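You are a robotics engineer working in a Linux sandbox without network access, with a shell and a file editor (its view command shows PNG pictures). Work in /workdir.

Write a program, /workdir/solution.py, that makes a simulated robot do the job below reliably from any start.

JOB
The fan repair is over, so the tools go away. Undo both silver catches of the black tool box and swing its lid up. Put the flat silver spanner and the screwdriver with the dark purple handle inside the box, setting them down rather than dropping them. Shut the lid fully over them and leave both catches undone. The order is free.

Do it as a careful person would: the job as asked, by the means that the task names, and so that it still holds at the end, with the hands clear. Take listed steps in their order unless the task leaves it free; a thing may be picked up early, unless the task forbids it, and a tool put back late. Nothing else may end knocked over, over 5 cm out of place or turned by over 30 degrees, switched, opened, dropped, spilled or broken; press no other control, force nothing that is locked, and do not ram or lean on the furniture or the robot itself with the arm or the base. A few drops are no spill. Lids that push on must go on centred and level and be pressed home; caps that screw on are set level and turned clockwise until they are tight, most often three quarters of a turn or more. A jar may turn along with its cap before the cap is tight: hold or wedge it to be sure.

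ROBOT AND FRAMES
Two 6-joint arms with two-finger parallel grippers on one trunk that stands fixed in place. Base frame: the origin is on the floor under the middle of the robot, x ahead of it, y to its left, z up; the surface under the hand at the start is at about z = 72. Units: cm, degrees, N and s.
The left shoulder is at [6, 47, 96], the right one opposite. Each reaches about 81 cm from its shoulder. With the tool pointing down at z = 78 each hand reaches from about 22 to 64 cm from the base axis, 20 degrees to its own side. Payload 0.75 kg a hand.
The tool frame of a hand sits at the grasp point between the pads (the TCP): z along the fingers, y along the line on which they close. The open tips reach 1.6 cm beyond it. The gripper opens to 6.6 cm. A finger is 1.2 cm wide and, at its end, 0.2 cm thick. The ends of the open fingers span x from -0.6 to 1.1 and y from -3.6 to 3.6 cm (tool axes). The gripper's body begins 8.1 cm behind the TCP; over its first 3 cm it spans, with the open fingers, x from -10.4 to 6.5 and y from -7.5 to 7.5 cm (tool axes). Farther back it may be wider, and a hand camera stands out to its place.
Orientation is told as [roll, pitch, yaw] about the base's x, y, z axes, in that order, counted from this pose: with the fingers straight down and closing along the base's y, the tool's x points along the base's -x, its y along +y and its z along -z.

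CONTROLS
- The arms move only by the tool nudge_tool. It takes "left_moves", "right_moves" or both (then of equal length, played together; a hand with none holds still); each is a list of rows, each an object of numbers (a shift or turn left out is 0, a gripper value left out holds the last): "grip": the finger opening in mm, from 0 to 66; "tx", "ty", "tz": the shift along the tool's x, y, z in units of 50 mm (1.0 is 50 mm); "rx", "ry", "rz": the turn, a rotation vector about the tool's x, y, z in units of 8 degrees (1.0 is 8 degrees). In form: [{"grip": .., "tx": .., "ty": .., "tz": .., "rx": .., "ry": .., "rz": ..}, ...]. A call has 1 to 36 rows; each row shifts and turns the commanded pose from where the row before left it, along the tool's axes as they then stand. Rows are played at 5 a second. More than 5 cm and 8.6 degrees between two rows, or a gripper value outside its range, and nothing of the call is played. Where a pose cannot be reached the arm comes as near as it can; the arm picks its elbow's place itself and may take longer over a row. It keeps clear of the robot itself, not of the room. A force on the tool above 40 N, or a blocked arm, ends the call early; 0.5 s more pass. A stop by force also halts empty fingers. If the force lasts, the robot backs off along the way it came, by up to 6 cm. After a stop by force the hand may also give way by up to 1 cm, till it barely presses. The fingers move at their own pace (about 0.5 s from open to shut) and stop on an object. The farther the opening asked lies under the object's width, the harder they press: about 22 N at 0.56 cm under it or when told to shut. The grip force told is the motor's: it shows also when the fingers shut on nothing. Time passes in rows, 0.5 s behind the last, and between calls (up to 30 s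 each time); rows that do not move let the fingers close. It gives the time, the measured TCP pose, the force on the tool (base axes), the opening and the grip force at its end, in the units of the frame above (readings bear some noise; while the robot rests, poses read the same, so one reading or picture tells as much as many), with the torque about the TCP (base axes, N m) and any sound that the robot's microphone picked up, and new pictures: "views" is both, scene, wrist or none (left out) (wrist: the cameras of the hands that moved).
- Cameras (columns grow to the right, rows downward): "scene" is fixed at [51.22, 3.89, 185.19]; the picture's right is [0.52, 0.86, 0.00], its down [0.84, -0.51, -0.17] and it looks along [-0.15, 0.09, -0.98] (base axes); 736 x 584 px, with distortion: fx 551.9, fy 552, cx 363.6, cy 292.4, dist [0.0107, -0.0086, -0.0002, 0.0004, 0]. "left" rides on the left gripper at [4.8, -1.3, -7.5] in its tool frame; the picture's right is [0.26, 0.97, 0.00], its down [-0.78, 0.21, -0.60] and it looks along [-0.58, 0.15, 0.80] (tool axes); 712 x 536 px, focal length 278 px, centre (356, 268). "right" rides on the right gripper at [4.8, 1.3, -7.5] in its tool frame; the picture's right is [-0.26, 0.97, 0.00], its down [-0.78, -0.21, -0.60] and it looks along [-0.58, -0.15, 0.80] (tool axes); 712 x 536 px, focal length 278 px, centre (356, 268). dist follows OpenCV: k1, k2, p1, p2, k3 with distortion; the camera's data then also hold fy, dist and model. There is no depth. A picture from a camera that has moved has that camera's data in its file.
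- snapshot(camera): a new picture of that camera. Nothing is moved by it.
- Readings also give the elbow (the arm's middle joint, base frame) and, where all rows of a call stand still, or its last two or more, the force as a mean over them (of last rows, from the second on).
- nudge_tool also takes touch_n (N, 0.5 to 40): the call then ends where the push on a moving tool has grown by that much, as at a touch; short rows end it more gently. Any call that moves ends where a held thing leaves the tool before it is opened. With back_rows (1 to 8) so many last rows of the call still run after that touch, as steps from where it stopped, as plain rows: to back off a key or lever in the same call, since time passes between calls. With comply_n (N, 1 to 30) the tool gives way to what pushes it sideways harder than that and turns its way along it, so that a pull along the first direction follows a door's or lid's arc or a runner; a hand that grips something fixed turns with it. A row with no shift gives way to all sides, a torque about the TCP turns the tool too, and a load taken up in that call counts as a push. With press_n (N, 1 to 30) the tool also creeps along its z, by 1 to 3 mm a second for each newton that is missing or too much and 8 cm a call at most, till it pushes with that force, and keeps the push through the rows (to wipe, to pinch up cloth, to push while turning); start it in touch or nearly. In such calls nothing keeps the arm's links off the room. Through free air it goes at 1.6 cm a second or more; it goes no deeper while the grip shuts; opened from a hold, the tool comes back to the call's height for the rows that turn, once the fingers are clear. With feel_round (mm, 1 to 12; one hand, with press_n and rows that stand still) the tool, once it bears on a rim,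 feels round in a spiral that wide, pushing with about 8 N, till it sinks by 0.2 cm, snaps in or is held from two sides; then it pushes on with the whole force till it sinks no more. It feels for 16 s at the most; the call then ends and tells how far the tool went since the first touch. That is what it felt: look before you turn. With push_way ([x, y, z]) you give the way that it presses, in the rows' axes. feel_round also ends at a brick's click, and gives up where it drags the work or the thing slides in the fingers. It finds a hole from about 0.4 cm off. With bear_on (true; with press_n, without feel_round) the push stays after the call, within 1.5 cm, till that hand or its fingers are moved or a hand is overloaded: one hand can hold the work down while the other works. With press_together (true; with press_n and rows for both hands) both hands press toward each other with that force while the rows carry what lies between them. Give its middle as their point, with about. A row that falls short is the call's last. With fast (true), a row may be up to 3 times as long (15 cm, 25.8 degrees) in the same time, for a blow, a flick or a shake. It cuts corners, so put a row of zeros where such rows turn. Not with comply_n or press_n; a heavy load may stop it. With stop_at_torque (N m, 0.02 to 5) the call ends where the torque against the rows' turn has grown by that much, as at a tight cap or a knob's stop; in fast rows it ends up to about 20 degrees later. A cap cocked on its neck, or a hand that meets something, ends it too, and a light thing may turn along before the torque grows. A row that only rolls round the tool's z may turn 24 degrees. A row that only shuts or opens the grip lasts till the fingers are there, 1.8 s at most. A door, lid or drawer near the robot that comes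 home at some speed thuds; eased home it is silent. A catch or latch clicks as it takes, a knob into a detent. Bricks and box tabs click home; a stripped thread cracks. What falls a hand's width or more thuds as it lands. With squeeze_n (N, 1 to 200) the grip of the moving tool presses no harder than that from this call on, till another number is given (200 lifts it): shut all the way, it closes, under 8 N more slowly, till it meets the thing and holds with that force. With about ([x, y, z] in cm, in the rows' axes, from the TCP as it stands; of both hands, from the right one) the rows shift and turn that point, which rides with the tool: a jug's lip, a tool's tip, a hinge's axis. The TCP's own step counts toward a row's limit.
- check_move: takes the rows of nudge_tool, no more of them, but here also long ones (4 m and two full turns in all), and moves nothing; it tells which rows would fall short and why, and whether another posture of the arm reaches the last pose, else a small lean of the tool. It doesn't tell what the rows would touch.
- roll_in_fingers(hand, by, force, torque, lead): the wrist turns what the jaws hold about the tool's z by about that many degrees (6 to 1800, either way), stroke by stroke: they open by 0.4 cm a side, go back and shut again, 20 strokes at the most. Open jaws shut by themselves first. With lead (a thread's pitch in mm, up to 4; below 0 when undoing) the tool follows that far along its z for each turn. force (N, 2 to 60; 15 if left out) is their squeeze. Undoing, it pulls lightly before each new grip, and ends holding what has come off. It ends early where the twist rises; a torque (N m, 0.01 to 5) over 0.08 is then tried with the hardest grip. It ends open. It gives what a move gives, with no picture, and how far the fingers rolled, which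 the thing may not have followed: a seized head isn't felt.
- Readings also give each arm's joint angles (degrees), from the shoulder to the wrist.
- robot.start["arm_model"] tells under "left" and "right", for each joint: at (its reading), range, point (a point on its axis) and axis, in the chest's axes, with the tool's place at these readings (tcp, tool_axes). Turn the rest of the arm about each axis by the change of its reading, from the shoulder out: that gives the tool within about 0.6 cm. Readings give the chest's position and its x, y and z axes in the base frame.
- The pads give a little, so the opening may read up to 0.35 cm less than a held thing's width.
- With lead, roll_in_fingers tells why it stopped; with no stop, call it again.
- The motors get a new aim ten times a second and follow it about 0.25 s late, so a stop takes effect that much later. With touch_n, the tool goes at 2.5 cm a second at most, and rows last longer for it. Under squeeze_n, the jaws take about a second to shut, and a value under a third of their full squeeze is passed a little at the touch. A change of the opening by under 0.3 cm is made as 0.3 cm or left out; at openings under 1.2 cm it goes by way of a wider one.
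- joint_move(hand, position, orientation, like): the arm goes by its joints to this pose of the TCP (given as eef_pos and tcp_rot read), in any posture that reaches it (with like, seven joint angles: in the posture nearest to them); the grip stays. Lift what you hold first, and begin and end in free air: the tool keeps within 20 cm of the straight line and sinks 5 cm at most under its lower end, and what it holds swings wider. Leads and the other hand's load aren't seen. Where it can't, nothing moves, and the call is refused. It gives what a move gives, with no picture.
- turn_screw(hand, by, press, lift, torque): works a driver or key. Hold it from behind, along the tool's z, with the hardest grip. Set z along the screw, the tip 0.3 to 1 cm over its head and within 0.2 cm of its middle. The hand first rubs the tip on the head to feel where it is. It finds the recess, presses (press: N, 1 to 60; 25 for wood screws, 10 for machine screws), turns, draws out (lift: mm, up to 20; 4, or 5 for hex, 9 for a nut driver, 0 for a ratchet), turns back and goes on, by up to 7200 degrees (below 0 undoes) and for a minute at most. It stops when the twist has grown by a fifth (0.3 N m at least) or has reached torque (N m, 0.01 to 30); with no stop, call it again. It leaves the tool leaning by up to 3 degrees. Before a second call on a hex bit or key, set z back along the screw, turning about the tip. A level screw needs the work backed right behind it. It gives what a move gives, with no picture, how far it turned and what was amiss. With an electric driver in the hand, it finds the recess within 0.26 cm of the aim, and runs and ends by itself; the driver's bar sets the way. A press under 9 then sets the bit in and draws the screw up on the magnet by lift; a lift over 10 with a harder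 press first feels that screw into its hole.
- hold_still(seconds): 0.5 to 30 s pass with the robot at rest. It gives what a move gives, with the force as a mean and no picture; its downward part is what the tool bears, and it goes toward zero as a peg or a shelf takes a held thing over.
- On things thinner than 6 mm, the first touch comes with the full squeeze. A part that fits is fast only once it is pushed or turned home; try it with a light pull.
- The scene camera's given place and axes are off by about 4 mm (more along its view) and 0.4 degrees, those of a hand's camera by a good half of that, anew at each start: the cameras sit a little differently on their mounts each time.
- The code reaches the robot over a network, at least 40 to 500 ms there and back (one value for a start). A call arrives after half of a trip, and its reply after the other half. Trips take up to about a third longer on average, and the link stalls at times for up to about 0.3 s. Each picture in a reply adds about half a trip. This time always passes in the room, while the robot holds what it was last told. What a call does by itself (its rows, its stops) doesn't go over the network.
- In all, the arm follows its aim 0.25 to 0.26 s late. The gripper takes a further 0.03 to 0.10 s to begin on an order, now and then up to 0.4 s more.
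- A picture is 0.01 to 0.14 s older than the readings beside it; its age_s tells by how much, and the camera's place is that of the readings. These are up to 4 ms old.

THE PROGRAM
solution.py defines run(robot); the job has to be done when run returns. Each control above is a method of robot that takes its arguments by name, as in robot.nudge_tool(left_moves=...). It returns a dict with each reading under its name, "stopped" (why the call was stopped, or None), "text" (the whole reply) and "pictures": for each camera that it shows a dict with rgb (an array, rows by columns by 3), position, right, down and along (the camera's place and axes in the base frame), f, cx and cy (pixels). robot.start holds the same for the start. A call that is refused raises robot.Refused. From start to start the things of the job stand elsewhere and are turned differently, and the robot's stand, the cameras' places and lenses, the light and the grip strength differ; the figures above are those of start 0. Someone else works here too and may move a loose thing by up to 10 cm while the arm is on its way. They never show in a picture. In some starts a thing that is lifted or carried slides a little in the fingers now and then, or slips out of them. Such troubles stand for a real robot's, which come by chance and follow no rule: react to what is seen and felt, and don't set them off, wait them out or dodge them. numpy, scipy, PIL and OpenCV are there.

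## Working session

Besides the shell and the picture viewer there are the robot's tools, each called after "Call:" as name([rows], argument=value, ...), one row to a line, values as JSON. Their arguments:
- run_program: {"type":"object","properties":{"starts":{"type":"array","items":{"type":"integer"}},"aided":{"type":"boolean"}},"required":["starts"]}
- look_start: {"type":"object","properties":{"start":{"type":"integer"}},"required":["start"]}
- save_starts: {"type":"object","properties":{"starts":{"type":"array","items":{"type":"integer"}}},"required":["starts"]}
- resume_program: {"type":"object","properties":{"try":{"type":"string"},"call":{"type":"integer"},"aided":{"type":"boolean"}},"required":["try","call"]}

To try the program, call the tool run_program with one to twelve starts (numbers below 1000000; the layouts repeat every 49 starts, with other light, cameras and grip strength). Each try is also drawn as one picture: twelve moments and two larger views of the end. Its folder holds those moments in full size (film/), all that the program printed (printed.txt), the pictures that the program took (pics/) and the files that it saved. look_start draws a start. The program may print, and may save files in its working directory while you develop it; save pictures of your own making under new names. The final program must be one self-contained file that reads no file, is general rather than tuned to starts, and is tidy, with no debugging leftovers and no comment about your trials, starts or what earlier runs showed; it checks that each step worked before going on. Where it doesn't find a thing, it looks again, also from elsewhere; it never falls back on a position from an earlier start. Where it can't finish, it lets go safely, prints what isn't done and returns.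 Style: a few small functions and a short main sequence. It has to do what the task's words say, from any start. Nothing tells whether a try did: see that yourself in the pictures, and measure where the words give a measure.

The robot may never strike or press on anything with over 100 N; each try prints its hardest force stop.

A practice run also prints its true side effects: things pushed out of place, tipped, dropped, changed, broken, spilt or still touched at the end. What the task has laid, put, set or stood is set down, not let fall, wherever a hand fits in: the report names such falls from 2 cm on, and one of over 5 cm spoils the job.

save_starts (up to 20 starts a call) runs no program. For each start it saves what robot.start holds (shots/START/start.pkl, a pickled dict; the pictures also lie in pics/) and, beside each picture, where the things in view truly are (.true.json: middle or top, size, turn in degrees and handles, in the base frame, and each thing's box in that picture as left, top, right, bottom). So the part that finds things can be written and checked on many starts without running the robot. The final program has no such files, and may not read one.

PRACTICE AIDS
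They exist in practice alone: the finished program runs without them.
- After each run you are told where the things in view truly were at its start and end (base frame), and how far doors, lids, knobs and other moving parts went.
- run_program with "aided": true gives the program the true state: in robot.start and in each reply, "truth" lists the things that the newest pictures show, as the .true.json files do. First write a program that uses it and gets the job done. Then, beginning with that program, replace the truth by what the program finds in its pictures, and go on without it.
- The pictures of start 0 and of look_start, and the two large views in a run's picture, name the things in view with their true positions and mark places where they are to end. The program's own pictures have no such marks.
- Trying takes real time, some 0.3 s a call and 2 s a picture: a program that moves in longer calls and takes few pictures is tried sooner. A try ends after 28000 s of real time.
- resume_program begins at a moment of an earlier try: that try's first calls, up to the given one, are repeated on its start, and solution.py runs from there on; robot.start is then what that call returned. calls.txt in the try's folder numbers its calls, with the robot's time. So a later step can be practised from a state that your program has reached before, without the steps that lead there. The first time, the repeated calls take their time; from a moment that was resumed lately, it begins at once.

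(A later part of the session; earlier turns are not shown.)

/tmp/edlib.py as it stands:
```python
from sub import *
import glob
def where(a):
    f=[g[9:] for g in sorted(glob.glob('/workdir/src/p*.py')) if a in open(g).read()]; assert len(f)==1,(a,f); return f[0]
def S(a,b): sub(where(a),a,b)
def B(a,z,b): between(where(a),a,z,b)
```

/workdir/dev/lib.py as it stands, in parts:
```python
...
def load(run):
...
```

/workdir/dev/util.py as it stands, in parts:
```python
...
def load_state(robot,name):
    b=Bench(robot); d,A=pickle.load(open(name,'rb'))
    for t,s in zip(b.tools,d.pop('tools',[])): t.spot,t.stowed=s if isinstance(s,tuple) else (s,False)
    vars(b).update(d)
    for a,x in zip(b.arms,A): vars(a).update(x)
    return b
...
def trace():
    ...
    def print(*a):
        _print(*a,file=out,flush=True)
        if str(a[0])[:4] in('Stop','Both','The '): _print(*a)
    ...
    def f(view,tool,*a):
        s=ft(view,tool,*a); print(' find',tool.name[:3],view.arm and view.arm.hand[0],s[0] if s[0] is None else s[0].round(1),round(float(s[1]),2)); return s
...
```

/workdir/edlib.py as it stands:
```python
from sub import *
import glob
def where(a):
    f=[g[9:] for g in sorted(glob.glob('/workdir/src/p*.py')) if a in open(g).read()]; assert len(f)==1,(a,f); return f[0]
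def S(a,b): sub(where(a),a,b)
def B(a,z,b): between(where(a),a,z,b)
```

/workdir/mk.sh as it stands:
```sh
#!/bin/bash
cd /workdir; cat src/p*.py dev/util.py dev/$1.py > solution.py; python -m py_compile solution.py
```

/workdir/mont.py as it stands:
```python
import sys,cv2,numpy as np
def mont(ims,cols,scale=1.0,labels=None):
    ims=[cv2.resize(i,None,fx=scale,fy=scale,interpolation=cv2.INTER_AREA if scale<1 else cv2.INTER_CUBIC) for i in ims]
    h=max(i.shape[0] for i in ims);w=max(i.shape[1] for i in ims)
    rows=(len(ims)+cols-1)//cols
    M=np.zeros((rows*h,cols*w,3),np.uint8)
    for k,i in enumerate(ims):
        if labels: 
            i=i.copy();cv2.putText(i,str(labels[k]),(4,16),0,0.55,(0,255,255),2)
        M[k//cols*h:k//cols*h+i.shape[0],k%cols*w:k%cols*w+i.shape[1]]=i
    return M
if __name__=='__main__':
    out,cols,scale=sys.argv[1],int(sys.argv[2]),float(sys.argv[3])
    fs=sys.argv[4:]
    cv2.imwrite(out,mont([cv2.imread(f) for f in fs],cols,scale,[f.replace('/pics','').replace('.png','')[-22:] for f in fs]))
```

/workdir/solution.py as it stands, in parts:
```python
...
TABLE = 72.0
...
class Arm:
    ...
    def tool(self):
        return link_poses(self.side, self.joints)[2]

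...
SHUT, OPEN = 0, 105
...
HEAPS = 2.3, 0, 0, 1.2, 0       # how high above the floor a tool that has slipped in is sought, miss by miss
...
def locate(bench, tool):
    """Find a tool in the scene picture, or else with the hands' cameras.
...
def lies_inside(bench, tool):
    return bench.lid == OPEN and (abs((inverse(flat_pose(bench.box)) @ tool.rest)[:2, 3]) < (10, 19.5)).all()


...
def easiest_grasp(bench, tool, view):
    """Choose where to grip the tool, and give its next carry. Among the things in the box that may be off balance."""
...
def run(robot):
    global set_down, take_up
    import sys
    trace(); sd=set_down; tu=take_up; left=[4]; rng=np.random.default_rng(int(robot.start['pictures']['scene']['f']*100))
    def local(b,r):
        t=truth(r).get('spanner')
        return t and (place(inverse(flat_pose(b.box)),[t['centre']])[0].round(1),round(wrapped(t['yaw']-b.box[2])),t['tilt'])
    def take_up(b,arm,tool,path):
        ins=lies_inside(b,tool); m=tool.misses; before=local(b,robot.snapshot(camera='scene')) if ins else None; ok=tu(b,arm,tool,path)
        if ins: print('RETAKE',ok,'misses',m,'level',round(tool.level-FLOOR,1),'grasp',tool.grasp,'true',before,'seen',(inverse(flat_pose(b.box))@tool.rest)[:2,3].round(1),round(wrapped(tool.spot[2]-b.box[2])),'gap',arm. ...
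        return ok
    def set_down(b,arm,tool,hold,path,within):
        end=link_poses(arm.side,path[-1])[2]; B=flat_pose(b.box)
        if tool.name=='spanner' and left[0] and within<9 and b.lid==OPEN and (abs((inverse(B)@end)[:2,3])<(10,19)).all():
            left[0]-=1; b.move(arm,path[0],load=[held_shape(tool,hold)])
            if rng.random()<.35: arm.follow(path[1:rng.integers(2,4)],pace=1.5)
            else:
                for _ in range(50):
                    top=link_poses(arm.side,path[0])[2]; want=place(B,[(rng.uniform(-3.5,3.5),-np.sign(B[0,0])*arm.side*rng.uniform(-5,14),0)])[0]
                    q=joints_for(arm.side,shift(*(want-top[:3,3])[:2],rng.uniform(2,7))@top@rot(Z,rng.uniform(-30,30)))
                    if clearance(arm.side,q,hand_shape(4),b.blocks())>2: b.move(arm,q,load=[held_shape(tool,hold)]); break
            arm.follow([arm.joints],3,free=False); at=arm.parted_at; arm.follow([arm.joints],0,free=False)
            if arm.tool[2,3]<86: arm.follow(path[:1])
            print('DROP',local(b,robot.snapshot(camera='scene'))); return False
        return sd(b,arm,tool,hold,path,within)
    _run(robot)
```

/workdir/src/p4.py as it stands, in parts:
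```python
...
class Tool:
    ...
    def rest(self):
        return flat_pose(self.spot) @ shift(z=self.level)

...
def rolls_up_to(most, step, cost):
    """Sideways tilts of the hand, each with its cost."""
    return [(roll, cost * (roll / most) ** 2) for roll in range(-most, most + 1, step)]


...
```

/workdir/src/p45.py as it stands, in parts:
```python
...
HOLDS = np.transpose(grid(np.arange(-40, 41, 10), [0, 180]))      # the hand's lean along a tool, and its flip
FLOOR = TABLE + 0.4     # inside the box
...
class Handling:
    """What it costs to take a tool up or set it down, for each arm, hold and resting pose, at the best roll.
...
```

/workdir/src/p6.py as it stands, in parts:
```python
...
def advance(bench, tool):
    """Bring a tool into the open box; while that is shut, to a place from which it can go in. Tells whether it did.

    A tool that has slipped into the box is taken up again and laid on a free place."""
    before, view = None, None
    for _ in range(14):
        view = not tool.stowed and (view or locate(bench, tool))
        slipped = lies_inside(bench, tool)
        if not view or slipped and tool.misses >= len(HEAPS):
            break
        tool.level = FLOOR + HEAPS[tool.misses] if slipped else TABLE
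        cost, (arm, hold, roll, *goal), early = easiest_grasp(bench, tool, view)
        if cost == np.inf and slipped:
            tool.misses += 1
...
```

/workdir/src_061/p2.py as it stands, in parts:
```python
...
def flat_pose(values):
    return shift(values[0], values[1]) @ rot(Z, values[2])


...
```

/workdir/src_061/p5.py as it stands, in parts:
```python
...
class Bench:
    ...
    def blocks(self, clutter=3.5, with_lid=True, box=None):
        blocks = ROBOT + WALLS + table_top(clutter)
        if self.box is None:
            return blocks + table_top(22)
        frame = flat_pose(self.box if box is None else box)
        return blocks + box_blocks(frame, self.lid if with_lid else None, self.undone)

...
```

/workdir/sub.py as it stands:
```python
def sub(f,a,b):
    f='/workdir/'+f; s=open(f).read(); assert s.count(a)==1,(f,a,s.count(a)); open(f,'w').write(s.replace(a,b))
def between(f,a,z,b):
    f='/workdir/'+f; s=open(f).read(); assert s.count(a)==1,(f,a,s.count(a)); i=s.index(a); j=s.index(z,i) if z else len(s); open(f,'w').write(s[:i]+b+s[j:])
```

```bash
cd /workdir; cat > drops.sh <<'EOF'
for d in runs/$1_*; do echo "## $d"; awk '/^DROP/{p=1} p' $d/trace.txt | grep "^DROP\|^RETAKE\|^Not done\|MOVED\|next spa inf" | sed 's/array(//g; s/np.float64//g; s/  */ /g' | cut -c1-150 | uniq -c | sed 's/^ *1 //'; done
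EOF
bash drops.sh 063; awk '/^DROP/{p=1} p' runs/063_start30958/trace.txt | cut -c1-150 | head -20
```

```text
## runs/063_start157647
DROP ([ 0.6, -2.1, 72.8]), -29, 1)
RETAKE False misses 0 level 2.3 grasp -3.0 true ([ 0.6, -2.1, 72.8]), -29, 1) seen [ 1.5 -2.7] -29 gap 0.0
RETAKE True misses 1 level 0.0 grasp -3.0 true ([ 0.6, -2.1, 72.8]), -29, 1) seen [ 2.5 -3.2] -32 gap 1.24
DROP ([-2.5, 2.4, 72.8]), 76, 1)
RETAKE False misses 0 level 2.3 grasp 0.0 true ([-2.6, 2.4, 72.8]), 76, 1) seen [-2.2 3.1] 73 gap 0.0
RETAKE True misses 1 level 0.0 grasp 0.0 true ([-2.6, 2.4, 72.8]), 75, 1) seen [-2.6 2.1] 73 gap 1.27
DROP ([-0.3, -0.2, 72.8]), 152, 1)
RETAKE False misses 0 level 2.3 grasp 3.0 true ([-0.2, -0.2, 72.8]), 152, 1) seen [ 1.7 -1.2] 151 gap 0.0
RETAKE True misses 1 level 0.0 grasp 3.0 true ([-0.1, -0.2, 72.8]), 152, 1) seen [-0.2 0.2] 151 gap 1.38
DROP ([-2.7, 3. , 72.8]), -104, 1)
RETAKE False misses 0 level 2.3 grasp 0.0 true ([-2.7, 3. , 72.8]), -104, 1) seen [-2.8 3. ] -104 gap 0.0
RETAKE False misses 1 level 0.0 grasp 0.0 true ([-2.7, 3. , 72.8]), -104, 1) seen [-2.8 3.4] -104 gap 3.34
RETAKE True misses 2 level 0.0 grasp 0.0 true ([-2.7, 3. , 72.8]), -104, 1) seen [-2.9 2.9] -104 gap 1.31
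## runs/063_start185748
DROP ([-2.3, 2.4, 72.8]), -115, 1)
RETAKE False misses 0 level 2.3 grasp 0.0 true ([-2.2, 2.3, 72.8]), -115, 1) seen [-2.1 2.8] -114 gap 0.0
RETAKE True misses 1 level 0.0 grasp 0.0 true ([-2.3, 2.4, 72.8]), -115, 1) seen [-2.1 2.4] -114 gap 1.27
MOVED spanner [47.6 -2.9 88.1] [47.5 -2.8 73.5] set_down 404.3
DROP ([-0.7, 1.8, 73.5]), -137, 6)
RETAKE False misses 0 level 2.3 grasp 3.0 true ([-0.7, 1.8, 73.5]), -137, 6) seen [-2.5 -0.7] -132 gap 0.0
RETAKE True misses 1 level 0.0 grasp 0.0 true ([-0.6, 1.8, 73.5]), -137, 6) seen [-3.1 -1.5] -129 gap 1.46
DROP ([ 0.8, 2.8, 73.6]), -134, 6)
RETAKE False misses 0 level 2.3 grasp 3.0 true ([ 0.8, 2.8, 73.6]), -134, 6) seen [0.7 2.2] -135 gap 3.28
RETAKE True misses 1 level 0.0 grasp -3.0 true ([ 0.7, 2.8, 73.6]), -134, 6) seen [0.9 2.4] -135 gap 1.21
MOVED spanner [ 50.6 -14.6 91.9] [ 49.4 -12.8 72.8] set_down 687.3
DROP ([-2.6, 11.8, 72.8]), 122, 1)
RETAKE False misses 0 level 2.3 grasp 3.0 true ([-2.6, 11.8, 72.8]), 122, 1) seen [-2.4 10.8] 120 gap 0.0
RETAKE True misses 1 level 0.0 grasp -3.0 true ([-2.6, 11.8, 72.8]), 122, 1) seen [-3.3 12.4] 120 gap 1.24
## runs/063_start30958
DROP ([ 0.4, -3.1, 72.8]), 165, 1)
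 next spa inf None 2s
 next spa inf None 4s
      2  next spa inf None 2s
RETAKE False misses 0 level 2.3 grasp 3.0 true ([ 0.4, -3.1, 72.8]), 165, 1) seen [ 1.7 -3.5] 164 gap 0.0
 next spa inf None 2s
 next spa inf None 4s
 next spa inf None 6s
 next spa inf None 5s
 next spa inf None 4s
 next spa inf None 3s
      6  next spa inf None 2s
Not done: the spanner slipped into the box and could not be laid down anew.
## runs/063_start349897
DROP ([-0.3, -2.3, 72.8]), -16, 1)
 next spa inf None 3s
RETAKE False misses 0 level 2.3 grasp 3.0 true ([-0.3, -2.3, 72.8]), -16, 1) seen [ 3.2 -3.5] 157 gap 0.0
 next spa inf None 4s
 next spa inf None 3s
RETAKE True misses 1 level 0.0 grasp 3.0 true ([-0.3, -2.3, 72.8]), -16, 1) seen [ 2.3 -3.3] 160 gap 1.22
DROP ([-2.6, 2. , 72.8]), 75, 1)
RETAKE False misses 0 level 2.3 grasp 3.0 true ([-2.6, 2. , 72.8]), 75, 1) seen [-2. 3.] -107 gap 0.0
RETAKE False misses 1 level 0.0 grasp 0.0 true ([-2.6, 2. , 72.8]), 75, 1) seen [-2.4 2.2] -104 gap 0.0
RETAKE False misses 2 level 0.0 grasp 0.0 true ([-2.6, 2. , 72.8]), 75, 1) seen [-2.3 2.2] -104 gap 0.0
RETAKE False misses 3 level 1.2 grasp 0.0 true ([-3. , 2.3, 72.8]), 77, 1) seen [-2.5 2.5] -104 gap 0.0
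RETAKE True misses 4 level 0.0 grasp 0.0 true ([-3. , 2.3, 72.8]), 77, 1) seen [-2.9 2.1] -104 gap 1.25
MOVED spanner [ 52.1 -17.9 90.8] [ 50.9 -16.8 73.5] set_down 676.0
DROP ([-0. , 10.6, 73.5]), 67, 11)
RETAKE False misses 0 level 2.3 grasp -3.0 true ([-0. , 10.6, 73.5]), 67, 11) seen [ 0.2 10.6] -113 gap 3.25
RETAKE False misses 1 level 0.0 grasp 0.0 true ([-0. , 10.6, 73.5]), 67, 11) seen [ 1.4 12.6] -113 gap 3.33
RETAKE True misses 2 level 0.0 grasp 3.0 true ([-0. , 10.6, 73.5]), 67, 11) seen [ 1.3 12.4] -113 gap 1.22
MOVED spanner [46.8 -3.1 91. ] [47.7 -1. 72.8] set_down 859.0
DROP ([ 2.6, -5.3, 72.8]), -47, 179)
 next spa inf None 5s
 next spa inf None 9s
RETAKE False misses 0 level 2.3 grasp 3.0 true ([ 2.7, -5.3, 72.8]), -47, 179) seen [ 2.6 -4.5] 133 gap 0.0
      6  next spa inf None 6s
 next spa inf None 5s
RETAKE False misses 3 level 1.2 grasp 3.0 true ([ 2.6, -5.3, 72.8]), -47, 179) seen [ 2.9 -5.3] 133 gap 3.3
 next spa inf None 6s
 next spa inf None 5s
RETAKE True misses 4 level 0.0 grasp 3.0 true ([ 2.7, -5.3, 72.8]), -47, 179) seen [ 2.8 -5.3] 133 gap 1.17
## runs/063_start373
DROP ([-1.2, -7.7, 75.2]), 157, 2)
 next spa inf None 2s
RETAKE True misses 0 level 2.3 grasp 0.0 true ([-1.1, -7.7, 75.2]), 157, 2) seen [-1. -7.5] 155 gap 1.27
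DROP ([ 0. , -2.3, 72.8]), 150, 1)
 next spa inf None 5s
 next spa inf None 7s
      5  next spa inf None 2s
 next spa inf None 3s
     12  next spa inf None 2s
      2  next spa inf None 4s
 next spa inf None 9s
 next spa inf None 6s
      2  next spa inf None 2s
      2  next spa inf None 3s
      2  next spa inf None 4s
      2  next spa inf None 3s
      2  next spa inf None 5s
 next spa inf None 2s
      9  next spa inf None 3s
      2  next spa inf None 4s
      4  next spa inf None 3s
 next spa inf None 6s
 next spa inf None 4s
      2  next spa inf None 3s
Not done: the spanner slipped into the box and could not be laid down anew.
## runs/063_start382755
DROP ([-0. , -0.9, 72.8]), -30, 1)
RETAKE False misses 0 level 2.3 grasp 0.0 true ([-0. , -0.9, 72.8]), -30, 1) seen [-0.3 -0.8] 148 gap 0.0
RETAKE True misses 1 level 0.0 grasp 0.0 true ([-0.1, -0.9, 72.8]), -30, 1) seen [-0.2 -1. ] 148 gap 1.26
MOVED spanner [44.7 -0.5 87.8] [44.4 -2.5 72.8] set_down 559.9
DROP ([-1.5, -0.1, 72.8]), -23, 1)
 next spa inf None 11s
RETAKE False misses 0 level 2.3 grasp -3.0 true ([-1.5, -0.1, 72.8]), -23, 1) seen [-2. 0.2] 154 gap 0.0
 next spa inf None 6s
RETAKE True misses 1 level 0.0 grasp -3.0 true ([-1.4, -0.1, 72.8]), -23, 1) seen [-1.5 -0.3] 154 gap 1.32
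DROP ([-1.2, 4.2, 72.8]), -89, 1)
RETAKE False misses 0 level 2.3 grasp 3.0 true ([-1.2, 4.2, 72.8]), -89, 1) seen [-1.3 4.8] 88 gap 0.0
RETAKE True misses 1 level 0.0 grasp 3.0 true ([-1.2, 4.2, 72.8]), -89, 1) seen [-1.1 3.8] 91 gap 1.23
MOVED spanner [41. 7.1 92. ] [40.5 8.4 73.7] set_down 828.0
DROP ([-1.4, 11.5, 73.7]), -47, 6)
RETAKE False misses 0 level 2.3 grasp 3.0 true ([-1.4, 11.5, 73.7]), -47, 6) seen [-1.3 11.3] 133 gap 0.0
RETAKE True misses 1 level 0.0 grasp 0.0 true ([-1.4, 11.5, 73.7]), -47, 6) seen [-1. 11.1] 133 gap 1.08
MOVED spanner [42.7 5.3 72.8] [44.1 5.9 72.8] slide_box 1097.9
MOVED tape measure [35.2 4. 75.7] [36.5 5. 75.7] slide_box 1097.9
MOVED pliers [46.4 7.1 73.2] [47.9 7.5 73.2] slide_box 1097.9
## runs/063_start510621
DROP ([-0.4, 8.7, 72.8]), -100, 179)
RETAKE False misses 0 level 2.3 grasp 0.0 true ([-0.4, 8.7, 72.8]), -100, 179) seen [-0. 10.3] 80 gap 3.3
RETAKE True misses 1 level 0.0 grasp -3.0 true ([-0.4, 8.7, 72.8]), -100, 179) seen [-0.4 9. ] 80 gap 1.35
DROP ([ 0.4, -0.9, 72.8]), 165, 179)
 next spa inf None 4s
      2  next spa inf None 5s
      6  next spa inf None 3s
      2  next spa inf None 5s
 next spa inf None 6s
 next spa inf None 7s
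 next spa inf None 5s
 next spa inf None 6s
Not done: the spanner slipped into the box and could not be laid down anew.
## runs/063_start67691
DROP ([ 2.5, -2.2, 75.1]), -127, 87)
 next spa inf None 5s
 next spa inf None 4s
      2  next spa inf None 3s
RETAKE False misses 0 level 2.3 grasp 3.0 true ([ 2.6, -2.2, 75.1]), -127, 87) seen [ 6.2 -0.8] 106 gap 0.0
      4  next spa inf None 4s
 next spa inf None 6s
 next spa inf None 7s
 next spa inf None 8s
 next spa inf None 9s
 next spa inf None 14s
 next spa inf None 10s
 next spa inf None 6s
 next spa inf None 4s
Not done: the spanner slipped into the box and could not be laid down anew.
DROP (array([ 0.4, -3.1, 72.8]), 165, 1)
 find spa l [ 55.4   1.6 165. ] 0.97
 next spa inf None 2s
 next spa inf None 4s
 next spa 42.7 l [-40   0] -6 -> [55.   1.9 72.4] -43 -20 3s
 find spa l [ 54.3   2.4 345. ] 0.77
 next spa inf None 2s
 next spa inf None 2s
 next spa 37.0 l [-30   0] -6 -> [56.   3.4 72.4] -13 -20 2s
 find spa l [ 52.1   2.8 162. ] 0.36
   come_down l 339.1 err [0.2 0.  0.3] gap 3.28 ner [55.6, 2.0, 72.8] -14.0 t1 ver [36.2, 12.4, 73.5] 102.0 t0  
   come_down l 340.8 err [-0.   0.2 -0.3] gap 3.28 ner [55.6, 2.0, 72.8] -14.0 t1 ver [36.2, 12.4, 73.5] 102.0 t0  
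   come_down l 342.2 err [ 0.2 -0.   0.1] gap 3.28 ner [55.6, 2.0, 72.8] -14.0 t1 ver [36.2, 12.4, 73.5] 102.0 t0  
   take_up l 343.6 err [ 0.1 -0.2  0.3] gap 3.28 ner [55.6, 2.0, 72.8] -14.0 t1 ver [36.2, 12.4, 73.5] 102.0 t0  
   take_up l 346.5 err [ 0.1 -0.2  0.4] gap 0.0 ner [55.6, 2.0, 72.8] -14.0 t1 ver [36.2, 12.4, 73.5] 102.0 t0  
RETAKE False misses 0 level 2.3 grasp 3.0 true (array([ 0.4, -3.1, 72.8]), 165, 1) seen [ 1.7 -3.5] 164 gap 0.0
 find spa None [ 55.7   1.3 345. ] 0.77
 next spa inf None 2s
 next spa inf None 4s
 next spa inf None 6s
```

```bash
cd /workdir; cat > /tmp/a.py <<'EOF'
exec(open('/workdir/dev/lib.py').read())
class R: start=pickle.load(open('/workdir/shots/0/start.pkl','rb'))
for run,loc in (('30958',(0.4,-3.1,165)),('510621',(0.4,-0.9,165)),('373',(0,-2.3,150))):
    b=load_state(R,f'runs/063_start{run}/s4.pkl'); t=b.tools[0]; P=flat_pose(b.box)@flat_pose(loc); t.spot=np.r_[P[:2,3],b.box[2]+loc[2]]; t.level=FLOOR
    for rolls in (t.rolls,rolls_up_to(15,3,30)):
      for room in (0.3,-0.2):
        o=[]
        for t.grasp in (-5,-3,-1.5,0,1.5,3,5):
            h=Handling(b.arms,t,t.rest[None],rolls,b.blocks(-5),room,None,True); i=np.unravel_index(h.costs.argmin(),h.costs.shape)
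            o.append('%.0f(%d,%d,%d)'%(h.costs.min(),i[0],HOLDS[i[1]][0],h.rolls[i]) if h.costs.min()<99 else '-')
        print(run,len(rolls),room,o)
EOF
python /tmp/a.py
```

```text
30958 7 0.3 ['-', '-', '-', '-', '-', '-', '-']
30958 7 -0.2 ['-', '-', '-', '-', '-', '-', '-']
30958 11 0.3 ['-', '-', '-', '-', '24(0,-30,-12)', '-', '-']
30958 11 -0.2 ['-', '-', '-', '-', '23(0,-30,-12)', '-', '-']
510621 7 0.3 ['-', '-', '-', '-', '-', '-', '-']
510621 7 -0.2 ['-', '-', '-', '-', '-', '-', '-']
510621 11 0.3 ['-', '-', '-', '-', '34(1,-20,15)', '23(1,-30,12)', '-']
510621 11 -0.2 ['-', '-', '-', '-', '33(1,-20,15)', '22(1,-30,12)', '-']
373 7 0.3 ['-', '-', '-', '-', '-', '-', '-']
373 7 -0.2 ['-', '-', '-', '17(0,-30,-9)', '-', '-', '-']
373 11 0.3 ['-', '-', '-', '34(0,-30,-15)', '-', '36(0,-40,-15)', '-']
373 11 -0.2 ['-', '-', '-', '15(0,-30,-9)', '26(0,-40,-12)', '35(0,-40,-15)', '-']
```

```bash
cd /workdir; cat > /tmp/ed.py <<'EOF'
from edlib import *
S('''    take = Handling(arms, tool, here, tool.rolls, later, 0.3, floor if slipped else None, slipped)
''','''    if slipped:
        take = Handling(arms, tool, here, rolls_up_to(15, 3, 30), later, 0, floor, snug=True)
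    else:
        take = Handling(arms, tool, here, tool.rolls, later, 0.3)
''')
S('for offset in (0, -3, 3) if','for offset in (0, -1.5, 1.5, -3, 3) if')
EOF
PYTHONPATH=/workdir python /tmp/ed.py; ./mk.sh e40; sed -i 's/for _ in range(14):/for _ in range(30):/; s/left=\[4\]/left=[3]/' solution.py
```

```text
(no output)
```

Call:
run_program(starts=[30958,510621,373,911492], aided=true)

```text
start 30958: the program ran to its end; ended at 1119 s after 188 calls; force stops 0; side effects: spanner was dropped, not set down; picture: runs/064_start30958/film.png
truly, at the start (base frame, cm): left tool box catch middle [44.6, 11.2, 84.3], turned to 0.0 degrees (shut 0.0, open 100.0); right tool box catch middle [44.6, -11.2, 84.3], turned to 0.0 degrees (shut 0.0, open 100.0); tool box lid middle [55.8, 0.0, 88.7], turned to -0.0 degrees (shut 0.0, open 105.0); spanner middle [37.2, 40.0, 72.4], turned 92.0 degrees; tool box middle [55.9, 0.0, 78.1], turned -90.0 degrees; cross-head screwdriver middle [36.2, 12.4, 73.5], turned 102.0 degrees
truly, at the end (base frame, cm): left tool box catch middle [43.0, 10.3, 81.4], turned to 100.0 degrees (shut 0.0, open 100.0); right tool box catch middle [43.1, -12.1, 81.4], turned to 100.0 degrees (shut 0.0, open 100.0); tool box lid middle [55.5, -0.8, 88.7], turned to -0.0 degrees (shut 0.0, open 105.0); spanner middle [55.4, 1.6, 72.8], turned -18.0 degrees; tool box middle [55.6, -0.8, 78.1], turned -90.0 degrees
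truly, parts that move: left tool box catch turns from 0 (shut) to 100 (open) degrees: 0 at the start, 0 to 100 on the way, 100 at the end; right tool box catch turns from 0 (shut) to 100 (open) degrees: 0 at the start, 0 to 100 on the way, 100 at the end; tool box lid turns from 0 (shut) to 105 (open) degrees: -0 at the start, -0 to 105 on the way, -0 at the end; right table drawer slides from 0 (shut) to 300 (open) mm: 0 at the start, 0 to 0 on the way, 0 at the end; left table drawer slides from 0 (shut) to 300 (open) mm: 0 at the start, 0 to 0 on the way, 0 at the end; rim ring clip turns from 0 (shut) to 80 (open) degrees: 80 at the start, 80 to 80 on the way, 80 at the end
Both tools are in the box, the lid is shut and the catches are undone.

start 510621: the program ran to its end; ended at 572 s after 170 calls; force stops 0; side effects: spanner was dropped, not set down; picture: runs/064_start510621/film.png
truly, at the start (base frame, cm): left tool box catch middle [45.2, 4.8, 84.3], turned to 0.0 degrees (shut 0.0, open 100.0); right tool box catch middle [45.0, -17.6, 84.3], turned to 0.0 degrees (shut 0.0, open 100.0); tool box lid middle [56.3, -6.5, 88.7], turned to -0.0 degrees (shut 0.0, open 105.0); spanner middle [35.8, 33.4, 72.4], turned -29.0 degrees; tool box middle [56.4, -6.5, 78.1], turned -91.0 degrees; cross-head screwdriver middle [34.7, -3.4, 73.5], turned -93.0 degrees
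truly, at the end (base frame, cm): left tool box catch middle [43.7, 3.8, 81.4], turned to 100.0 degrees (shut 0.0, open 100.0); right tool box catch middle [43.9, -18.6, 81.4], turned to 100.0 degrees (shut 0.0, open 100.0); tool box lid middle [56.3, -7.3, 88.7], turned to -0.0 degrees (shut 0.0, open 105.0); spanner middle [57.3, -14.2, 72.8], turned 79.0 degrees; tool box middle [56.3, -7.3, 78.1], turned -90.0 degrees; cross-head screwdriver middle [61.2, -10.7, 73.7], turned -101.0 degrees
truly, parts that move: left tool box catch turns from 0 (shut) to 100 (open) degrees: 0 at the start, 0 to 100 on the way, 100 at the end; right tool box catch turns from 0 (shut) to 100 (open) degrees: 0 at the start, 0 to 100 on the way, 100 at the end; tool box lid turns from 0 (shut) to 105 (open) degrees: -0 at the start, -0 to 105 on the way, -0 at the end; right table drawer slides from 0 (shut) to 300 (open) mm: 0 at the start, 0 to 0 on the way, 0 at the end; rim ring clip turns from 0 (shut) to 80 (open) degrees: 80 at the start, 80 to 80 on the way, 80 at the end
Both tools are in the box, the lid is shut and the catches are undone.

start 373: the program ran to its end; ended at 1109 s after 202 calls; force stops 0; side effects: none; picture: runs/064_start373/film.png
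truly, at the start (base frame, cm): left tool box catch middle [44.6, 11.2, 84.3], turned to 0.0 degrees (shut 0.0, open 100.0); right tool box catch middle [44.6, -11.2, 84.3], turned to 0.0 degrees (shut 0.0, open 100.0); tool box lid middle [55.8, 0.0, 88.7], turned to -0.0 degrees (shut 0.0, open 105.0); spanner middle [46.7, 40.9, 72.4], turned 104.0 degrees; tool box middle [55.9, 0.0, 78.1], turned -90.0 degrees; cross-head screwdriver middle [36.0, 6.3, 73.5], turned 72.0 degrees
truly, at the end (base frame, cm): left tool box catch middle [43.2, 10.3, 81.4], turned to 100.0 degrees (shut 0.0, open 100.0); right tool box catch middle [43.6, -12.1, 81.4], turned to 100.0 degrees (shut 0.0, open 100.0); tool box lid middle [55.8, -0.7, 88.7], turned to -0.0 degrees (shut 0.0, open 105.0); spanner middle [55.9, 1.2, 72.8], turned -29.0 degrees; tool box middle [55.9, -0.7, 78.1], turned -89.0 degrees
truly, parts that move: left tool box catch turns from 0 (shut) to 100 (open) degrees: 0 at the start, 0 to 100 on the way, 100 at the end; right tool box catch turns from 0 (shut) to 100 (open) degrees: 0 at the start, 0 to 100 on the way, 100 at the end; tool box lid turns from 0 (shut) to 105 (open) degrees: -0 at the start, -0 to 105 on the way, -0 at the end; right table drawer slides from 0 (shut) to 300 (open) mm: 0 at the start, 0 to 0 on the way, 0 at the end; rim ring clip turns from 0 (shut) to 80 (open) degrees: 80 at the start, 80 to 80 on the way, 80 at the end
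Both tools are in the box, the lid is shut and the catches are undone.

start 911492: the program ran to its end; ended at 692 s after 183 calls; force stops 0; side effects: spanner was dropped, not set down; picture: runs/064_start911492/film.png
truly, at the start (base frame, cm): left tool box catch middle [44.6, 11.2, 84.3], turned to 0.0 degrees (shut 0.0, open 100.0); right tool box catch middle [44.6, -11.2, 84.3], turned to 0.0 degrees (shut 0.0, open 100.0); tool box lid middle [55.8, 0.0, 88.7], turned to -0.0 degrees (shut 0.0, open 105.0); spanner middle [40.2, 35.8, 72.4], turned 158.0 degrees; tool box middle [55.9, 0.0, 78.1], turned -90.0 degrees; cross-head screwdriver middle [34.9, 9.4, 73.5], turned 140.0 degrees
truly, at the end (base frame, cm): left tool box catch middle [42.9, 10.1, 81.4], turned to 100.0 degrees (shut 0.0, open 100.0); right tool box catch middle [43.1, -12.3, 81.4], turned to 100.0 degrees (shut 0.0, open 100.0); tool box lid middle [55.4, -1.0, 88.7], turned to -0.0 degrees (shut 0.0, open 105.0); spanner middle [59.7, -9.7, 72.8], turned 114.0 degrees; tool box middle [55.5, -1.0, 78.1], turned -89.0 degrees; cross-head screwdriver middle [61.0, -4.7, 74.1], turned 72.0 degrees
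truly, parts that move: left tool box catch turns from 0 (shut) to 100 (open) degrees: 0 at the start, 0 to 100 on the way, 100 at the end; right tool box catch turns from 0 (shut) to 100 (open) degrees: 0 at the start, 0 to 100 on the way, 100 at the end; tool box lid turns from 0 (shut) to 105 (open) degrees: -0 at the start, -0 to 105 on the way, -0 at the end; right table drawer slides from 0 (shut) to 300 (open) mm: 0 at the start, 0 to 0 on the way, 0 at the end; rim ring clip turns from 0 (shut) to 80 (open) degrees: 80 at the start, 80 to 80 on the way, 80 at the end
Both tools are in the box, the lid is shut and the catches are undone.
```

```bash
cd /workdir; bash drops.sh 064 | grep -v "next spa inf"
```

```text
## runs/064_start30958
DROP ([ 0.1, -2.7, 72.8]), 162, 1)
RETAKE False misses 0 level 2.3 grasp 3.0 true ([ 0.1, -2.6, 72.8]), 162, 1) seen [ 1.8 -3. ] 161 gap 3.28
Not done: the spanner slipped into the box and could not be laid down anew.
## runs/064_start373
DROP ([-1.3, -7.5, 75.2]), 156, 2)
RETAKE True misses 0 level 2.3 grasp 0.0 true ([-1.4, -7.5, 75.2]), 155, 2) seen [-1.3 -7.1] 155 gap 1.27
DROP ([ 0. , -2.5, 72.8]), 150, 1)
Not done: the spanner slipped into the box and could not be laid down anew.
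## runs/064_start510621
DROP ([-0.5, 6.8, 73.6]), -103, 90)
Not done: the spanner slipped into the box and could not be laid down anew.
## runs/064_start911492
DROP ([-0.6, 9.8, 72.8]), -68, 179)
RETAKE False misses 0 level 2.3 grasp 1.5 true ([-0.6, 9.8, 72.8]), -68, 179) seen [-1.1 11.5] -68 gap 0.0
RETAKE False misses 1 level 0.0 grasp 0.0 true ([-0.6, 9.8, 72.8]), -68, 179) seen [-1. 10.4] -68 gap 0.0
RETAKE False misses 2 level 0.0 grasp 1.5 true ([-1.8, 9.4, 72.8]), -68, 179) seen [-2.5 10.8] -68 gap 0.0
Not done: the spanner slipped into the box and could not be laid down anew.
```

```bash
cd /workdir; for s in 373 510621 911492; do echo "## $s"; tac runs/064_start$s/trace.txt | sed '/^DROP/q' | tac | sed '/^Not done/q' | grep -v "next spa inf" | sed 's/ver \[.*//' | cut -c1-110 | head -32; done
```

```text
## 373
DROP (array([ 0. , -2.5, 72.8]), 150, 1)
 find spa l [ 55.8   0.7 147. ] 0.72
 next spa 39.0 l [-30   0] -9 -> [56.   1.7 72.4] -29 -20 4s
 next spa 56.1 l [-20   0] -15 -> [56.   1.7 72.4] -29 -20 5s
 next spa 55.4 l [-30   0] -15 -> [56.   1.7 72.4] -29 -20 5s
 next spa 30.0 l [-40   0] 0 -> [56.   1.7 72.4] -29 -20 3s
 find spa l [ 54.1   1.7 330. ] 0.52
 next spa 61.2 l [-30   0] -15 -> [56.   1.7 72.4] -14 -20 5s
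 next spa 35.8 l [-30   0] -6 -> [56.   1.7 72.4] -14 -30 4s
 find spa l [51.4  1.  78. ] 0.4
 find spa None [ 56.1   0.8 330. ] 0.59
 next spa 39.0 l [-30   0] -9 -> [56.1  1.7 72.4] -29 -20 3s
 next spa 56.8 l [-20   0] -15 -> [56.1  1.7 72.4] -29 -20 3s
 next spa 55.9 l [-30   0] -15 -> [56.1  1.7 72.4] -29 -20 3s
 next spa 30.8 l [-40   0] -3 -> [56.1  1.7 72.4] -29 -20 3s
 find spa l [ 53.8   1.8 150. ] 0.52
 find spa None [ 56.1   0.8 330. ] 0.6
 next spa 38.9 l [-30   0] -9 -> [56.   1.7 72.4] -29 -20 3s
 next spa 56.4 l [-20   0] -15 -> [56.   1.7 72.4] -29 -20 4s
 next spa 55.9 l [-30   0] -15 -> [56.   1.7 72.4] -29 -20 4s
 next spa 30.7 l [-40   0] -3 -> [56.   1.7 72.4] -29 -20 3s
 find spa l [ 54.3   1.6 330. ] 0.53
 next spa 59.9 l [-20   0] -15 -> [56.   1.7 72.4] -14 -30 4s
 next spa 49.4 l [-30   0] -12 -> [56.   1.7 72.4] -14 -20 6s
 next spa 40.9 l [-30   0] -9 -> [56.   1.7 72.4] -14 -30 4s
 find spa l [51.6  0.9 78. ] 0.38
 find spa None [ 56.1   0.8 330. ] 0.59
 next spa 39.0 l [-30   0] -9 -> [56.   1.7 72.4] -29 -20 5s
 next spa 56.5 l [-20   0] -15 -> [56.   1.7 72.4] -29 -20 5s
 next spa 55.9 l [-30   0] -15 -> [56.   1.7 72.4] -29 -20 5s
 next spa 30.7 l [-40   0] -3 -> [56.   1.7 72.4] -29 -20 3s
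 find spa l [ 54.2   1.9 330. ] 0.53
## 510621
DROP (array([-0.5,  6.8, 73.6]), -103, 90)
 find spa r [ 57.5 -17.  276. ] 0.3
 find spa None [ 57.3 -15.5  81. ] 0.24
 find spa None [ 40.1   2.5 333. ] 0.23
 find spa None [ 41.   2. 330.] 0.23
 find spa r [ 57.5 -17.2  96. ] 0.21
 find spa r [ 50.7  -3.5 291. ] 0.42
Not done: the spanner slipped into the box and could not be laid down anew.
## 911492
DROP (array([-0.6,  9.8, 72.8]), -68, 179)
 find spa r [ 57.2 -10.5 114. ] 1.08
 next spa 35.9 r [-20   0] -9 -> [ 57.4 -10.   72.4] 91 -10 3s
 next spa 43.3 r [0 0] -12 -> [ 58.4 -10.   72.4] 121 -20 4s
 next spa 41.1 r [-10   0] -12 -> [56.2 -1.1 72.4] -28 30 5s
 next spa 43.9 r [  0 180] -12 -> [56.2 -1.1 72.4] 136 -30 5s
 next spa 41.6 r [-20   0] -12 -> [ 57.4 -10.   72.4] 91 -10 5s
 find spa r [ 57.7 -12.2 114. ] 0.73
 next spa 41.4 r [ 10 180] -12 -> [ 57.4 -10.   72.4] -88 10 3s
 next spa 39.4 r [ 10 180] -12 -> [56.2 -1.1 72.4] 151 -30 3s
 next spa 33.6 r [-10   0] -9 -> [56.2 -1.1 72.4] -28 30 5s
 next spa 42.9 r [ 10 180] -12 -> [57.2 -2.6 72.4] 136 -30 4s
 next spa 35.3 r [-20   0] -9 -> [ 57.4 -10.   72.4] 91 -10 4s
 find spa r [ 57.6 -12.5 114. ] 0.82
   come_down r 413.0 err [0.1 0.2 0.3] gap 3.3 ner [57.1, -10.9, 72.8] 114.0 t179 
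   come_down r 414.6 err [-0.2  0.  -0.2] gap 3.3 ner [57.1, -10.9, 72.8] 114.0 t179 
   come_down r 416.0 err [-0.3 -0.  -0. ] gap 3.3 ner [57.1, -10.9, 72.8] 114.0 t179 
   take_up r 417.3 err [-0.2 -0.1 -0.5] gap 3.3 ner [57.1, -10.9, 72.8] 114.0 t179 
   take_up r 420.1 err [-0.1 -0.1  0.1] gap 0.0 ner [57.1, -10.9, 72.8] 114.0 t179 
RETAKE False misses 0 level 2.3 grasp 1.5 true (array([-0.6,  9.8, 72.8]), -68, 179) seen [-1.1 11.5] -68 gap 
 find spa None [ 57.4 -11.2 294. ] 0.63
 next spa 44.8 r [-10   0] -12 -> [ 57.4 -10.   72.4] 91 -10 3s
 next spa 48.5 r [0 0] -12 -> [ 58.4 -10.   72.4] 121 -20 3s
 next spa 44.6 r [-10   0] -12 -> [56.2 -1.1 72.4] -28 30 3s
 next spa 58.9 r [10  0] -15 -> [ 58.4 -10.   72.4] 121 -20 3s
 next spa 47.1 r [-20   0] -12 -> [ 57.4 -10.   72.4] 91 -10 3s
 find spa r [ 57.5 -11.4 294. ] 0.93
   come_down r 459.5 err [0.2 0.1 0.7] gap 3.32 ner [57.1, -10.9, 72.8] 114.0 t179 
   take_up r 460.8 err [0.  0.  0.2] gap 3.32 ner [57.1, -10.9, 72.8] 114.0 t179 
   take_up r 462.2 err [0.2 0.1 0.2] gap 0.0 ner [58.3, -10.4, 72.8] 114.0 t179 
RETAKE False misses 1 level 0.0 grasp 0.0 true (array([-0.6,  9.8, 72.8]), -68, 179) seen [-1.  10.4] -68 gap 
 find spa None [ 58.5 -10.7 294. ] 0.66
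```

```bash
cd /workdir; cat > /tmp/ed.py <<'EOF'
from edlib import *
S('take = Handling(arms, tool, here, rolls_up_to(15, 3, 30), later, 0, floor, snug=True)','take = Handling(arms, tool, here, tool.rolls, later, 0, floor, snug=True)')
S('HEAPS = 2.3, 0, 0, 1.2, 0       # how high above the floor a tool that has slipped in is sought, miss by miss',
  'HEAPS = 0, 0, 2.3, 2.3, 0, 1.2, 0, 0        # how high above the floor a tool that has slipped in is sought, try by try')
B('''    before, view = None, None
    for _ in range(14):''','''        if bench.lid == SHUT and not early''','''    before, view, heaps = None, None, list(HEAPS)
    for _ in range(14):
        view = not tool.stowed and (view or locate(bench, tool))
        slipped = lies_inside(bench, tool)
        if not view or slipped and not heaps:
            break
        tool.level = FLOOR + heaps.pop(0) if slipped else TABLE
        cost, (arm, hold, roll, *goal), early = easiest_grasp(bench, tool, view)
        if cost == np.inf:
            if slipped:
                continue
            break
''')
EOF
PYTHONPATH=/workdir python /tmp/ed.py; cat src/p*.py > solution.py; python -m py_compile solution.py; awk 'length>120' solution.py; diff old/solution_061.py solution.py
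```

```text
693c693
<         self.opening, self.rolls = width + 1.8, rolls
---
>         self.opening, self.rolls, self.grasp = width + 1.8, rolls, balance
715c715
<         return block(self.rest @ shift(self.balance), (-2, -reach, 0), (2, reach, 5))
---
>         return block(self.rest @ shift(self.grasp), (-2, -reach, 0), (2, reach, 5))
774a775
> HEAPS = 0, 0, 2.3, 2.3, 0, 1.2, 0, 0        # how high above the floor a tool that has slipped in is sought, try by try
851c852
<     grasp = shift(tool.balance, 0, tool.height) @ rot(X, roll) @ rot(Y, lean) @ rot(Z, flip) @ shift(z=-sink)
---
>     grasp = shift(tool.grasp, 0, tool.height) @ rot(X, roll) @ rot(Y, lean) @ rot(Z, flip) @ shift(z=-sink)
864c865
<     """What it costs to take a tool up or set it down, for each arm, hold and resting pose, at the best roll."""
---
>     """What it costs to take a tool up or set it down, for each arm, hold and resting pose, at the best roll.
866c867,869
<     def __init__(self, arms, tool, rests, rolls, blocks, room, surface=None):
---
>     A snug tool touches the obstacles already, so only the hand has to keep clear of them."""
> 
>     def __init__(self, arms, tool, rests, rolls, blocks, room, surface=None, snug=False):
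872c875,876
<                 paths, shape = hand_paths(tool, rests, hold, roll), np.vstack([hand, held_shape(tool, hold)])
---
>                 paths = hand_paths(tool, rests, hold, roll)
>                 shape = hand if snug else np.vstack([hand, held_shape(tool, hold)])
1194c1198
<     arms, here = bench.arms, tool.rest[None]
---
>     arms, here, slipped = bench.arms, tool.rest[None], lies_inside(bench, tool)
1203c1207,1210
<     take = Handling(arms, tool, here, tool.rolls, later, 0.3, floor if tool.level == FLOOR else None)
---
>     if slipped:
>         take = Handling(arms, tool, here, tool.rolls, later, 0, floor, snug=True)
>     else:
>         take = Handling(arms, tool, here, tool.rolls, later, 0.3)
1207c1214
<     if costs.min() > 2 * SET_ASIDE_COST and len(rests) and tool.level == TABLE:
---
>     if costs.min() > 2 * SET_ASIDE_COST and len(rests) and not slipped:
1223a1231,1240
> def easiest_grasp(bench, tool, view):
>     """Choose where to grip the tool, and give its next carry. Among the things in the box that may be off balance."""
>     plans = {}
>     for offset in (0, -1.5, 1.5, -3, 3) if lies_inside(bench, tool) else (0,):
>         tool.grasp = tool.balance + offset
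>         plans[tool.grasp] = next_carry(bench, tool, view)
>     tool.grasp = min(plans, key=lambda grasp: plans[grasp][0] + abs(grasp - tool.balance) / 6)
>     return plans[tool.grasp]
> 
> 
1301c1318
<     tool.spot = np.r_[left[:2, 3], angle_of(left[1, 0], left[0, 0])]
---
>     tool.spot, tool.level = np.r_[left[:2, 3], angle_of(left[1, 0], left[0, 0])], TABLE
1313,1314c1330,1331
<     before, view = None, None
<     for _ in range(12):
---
>     before, view, heaps = None, None, list(HEAPS)
>     for _ in range(14):
1316,1317c1333,1334
<         tool.level = FLOOR if lies_inside(bench, tool) else TABLE
<         if not view or tool.level == FLOOR and tool.misses > 2:
---
>         slipped = lies_inside(bench, tool)
>         if not view or slipped and not heaps:
1319c1336,1337
<         cost, (arm, hold, roll, *goal), early = next_carry(bench, tool, view)
---
>         tool.level = FLOOR + heaps.pop(0) if slipped else TABLE
>         cost, (arm, hold, roll, *goal), early = easiest_grasp(bench, tool, view)
1320a1339,1340
>             if slipped:
>                 continue
```

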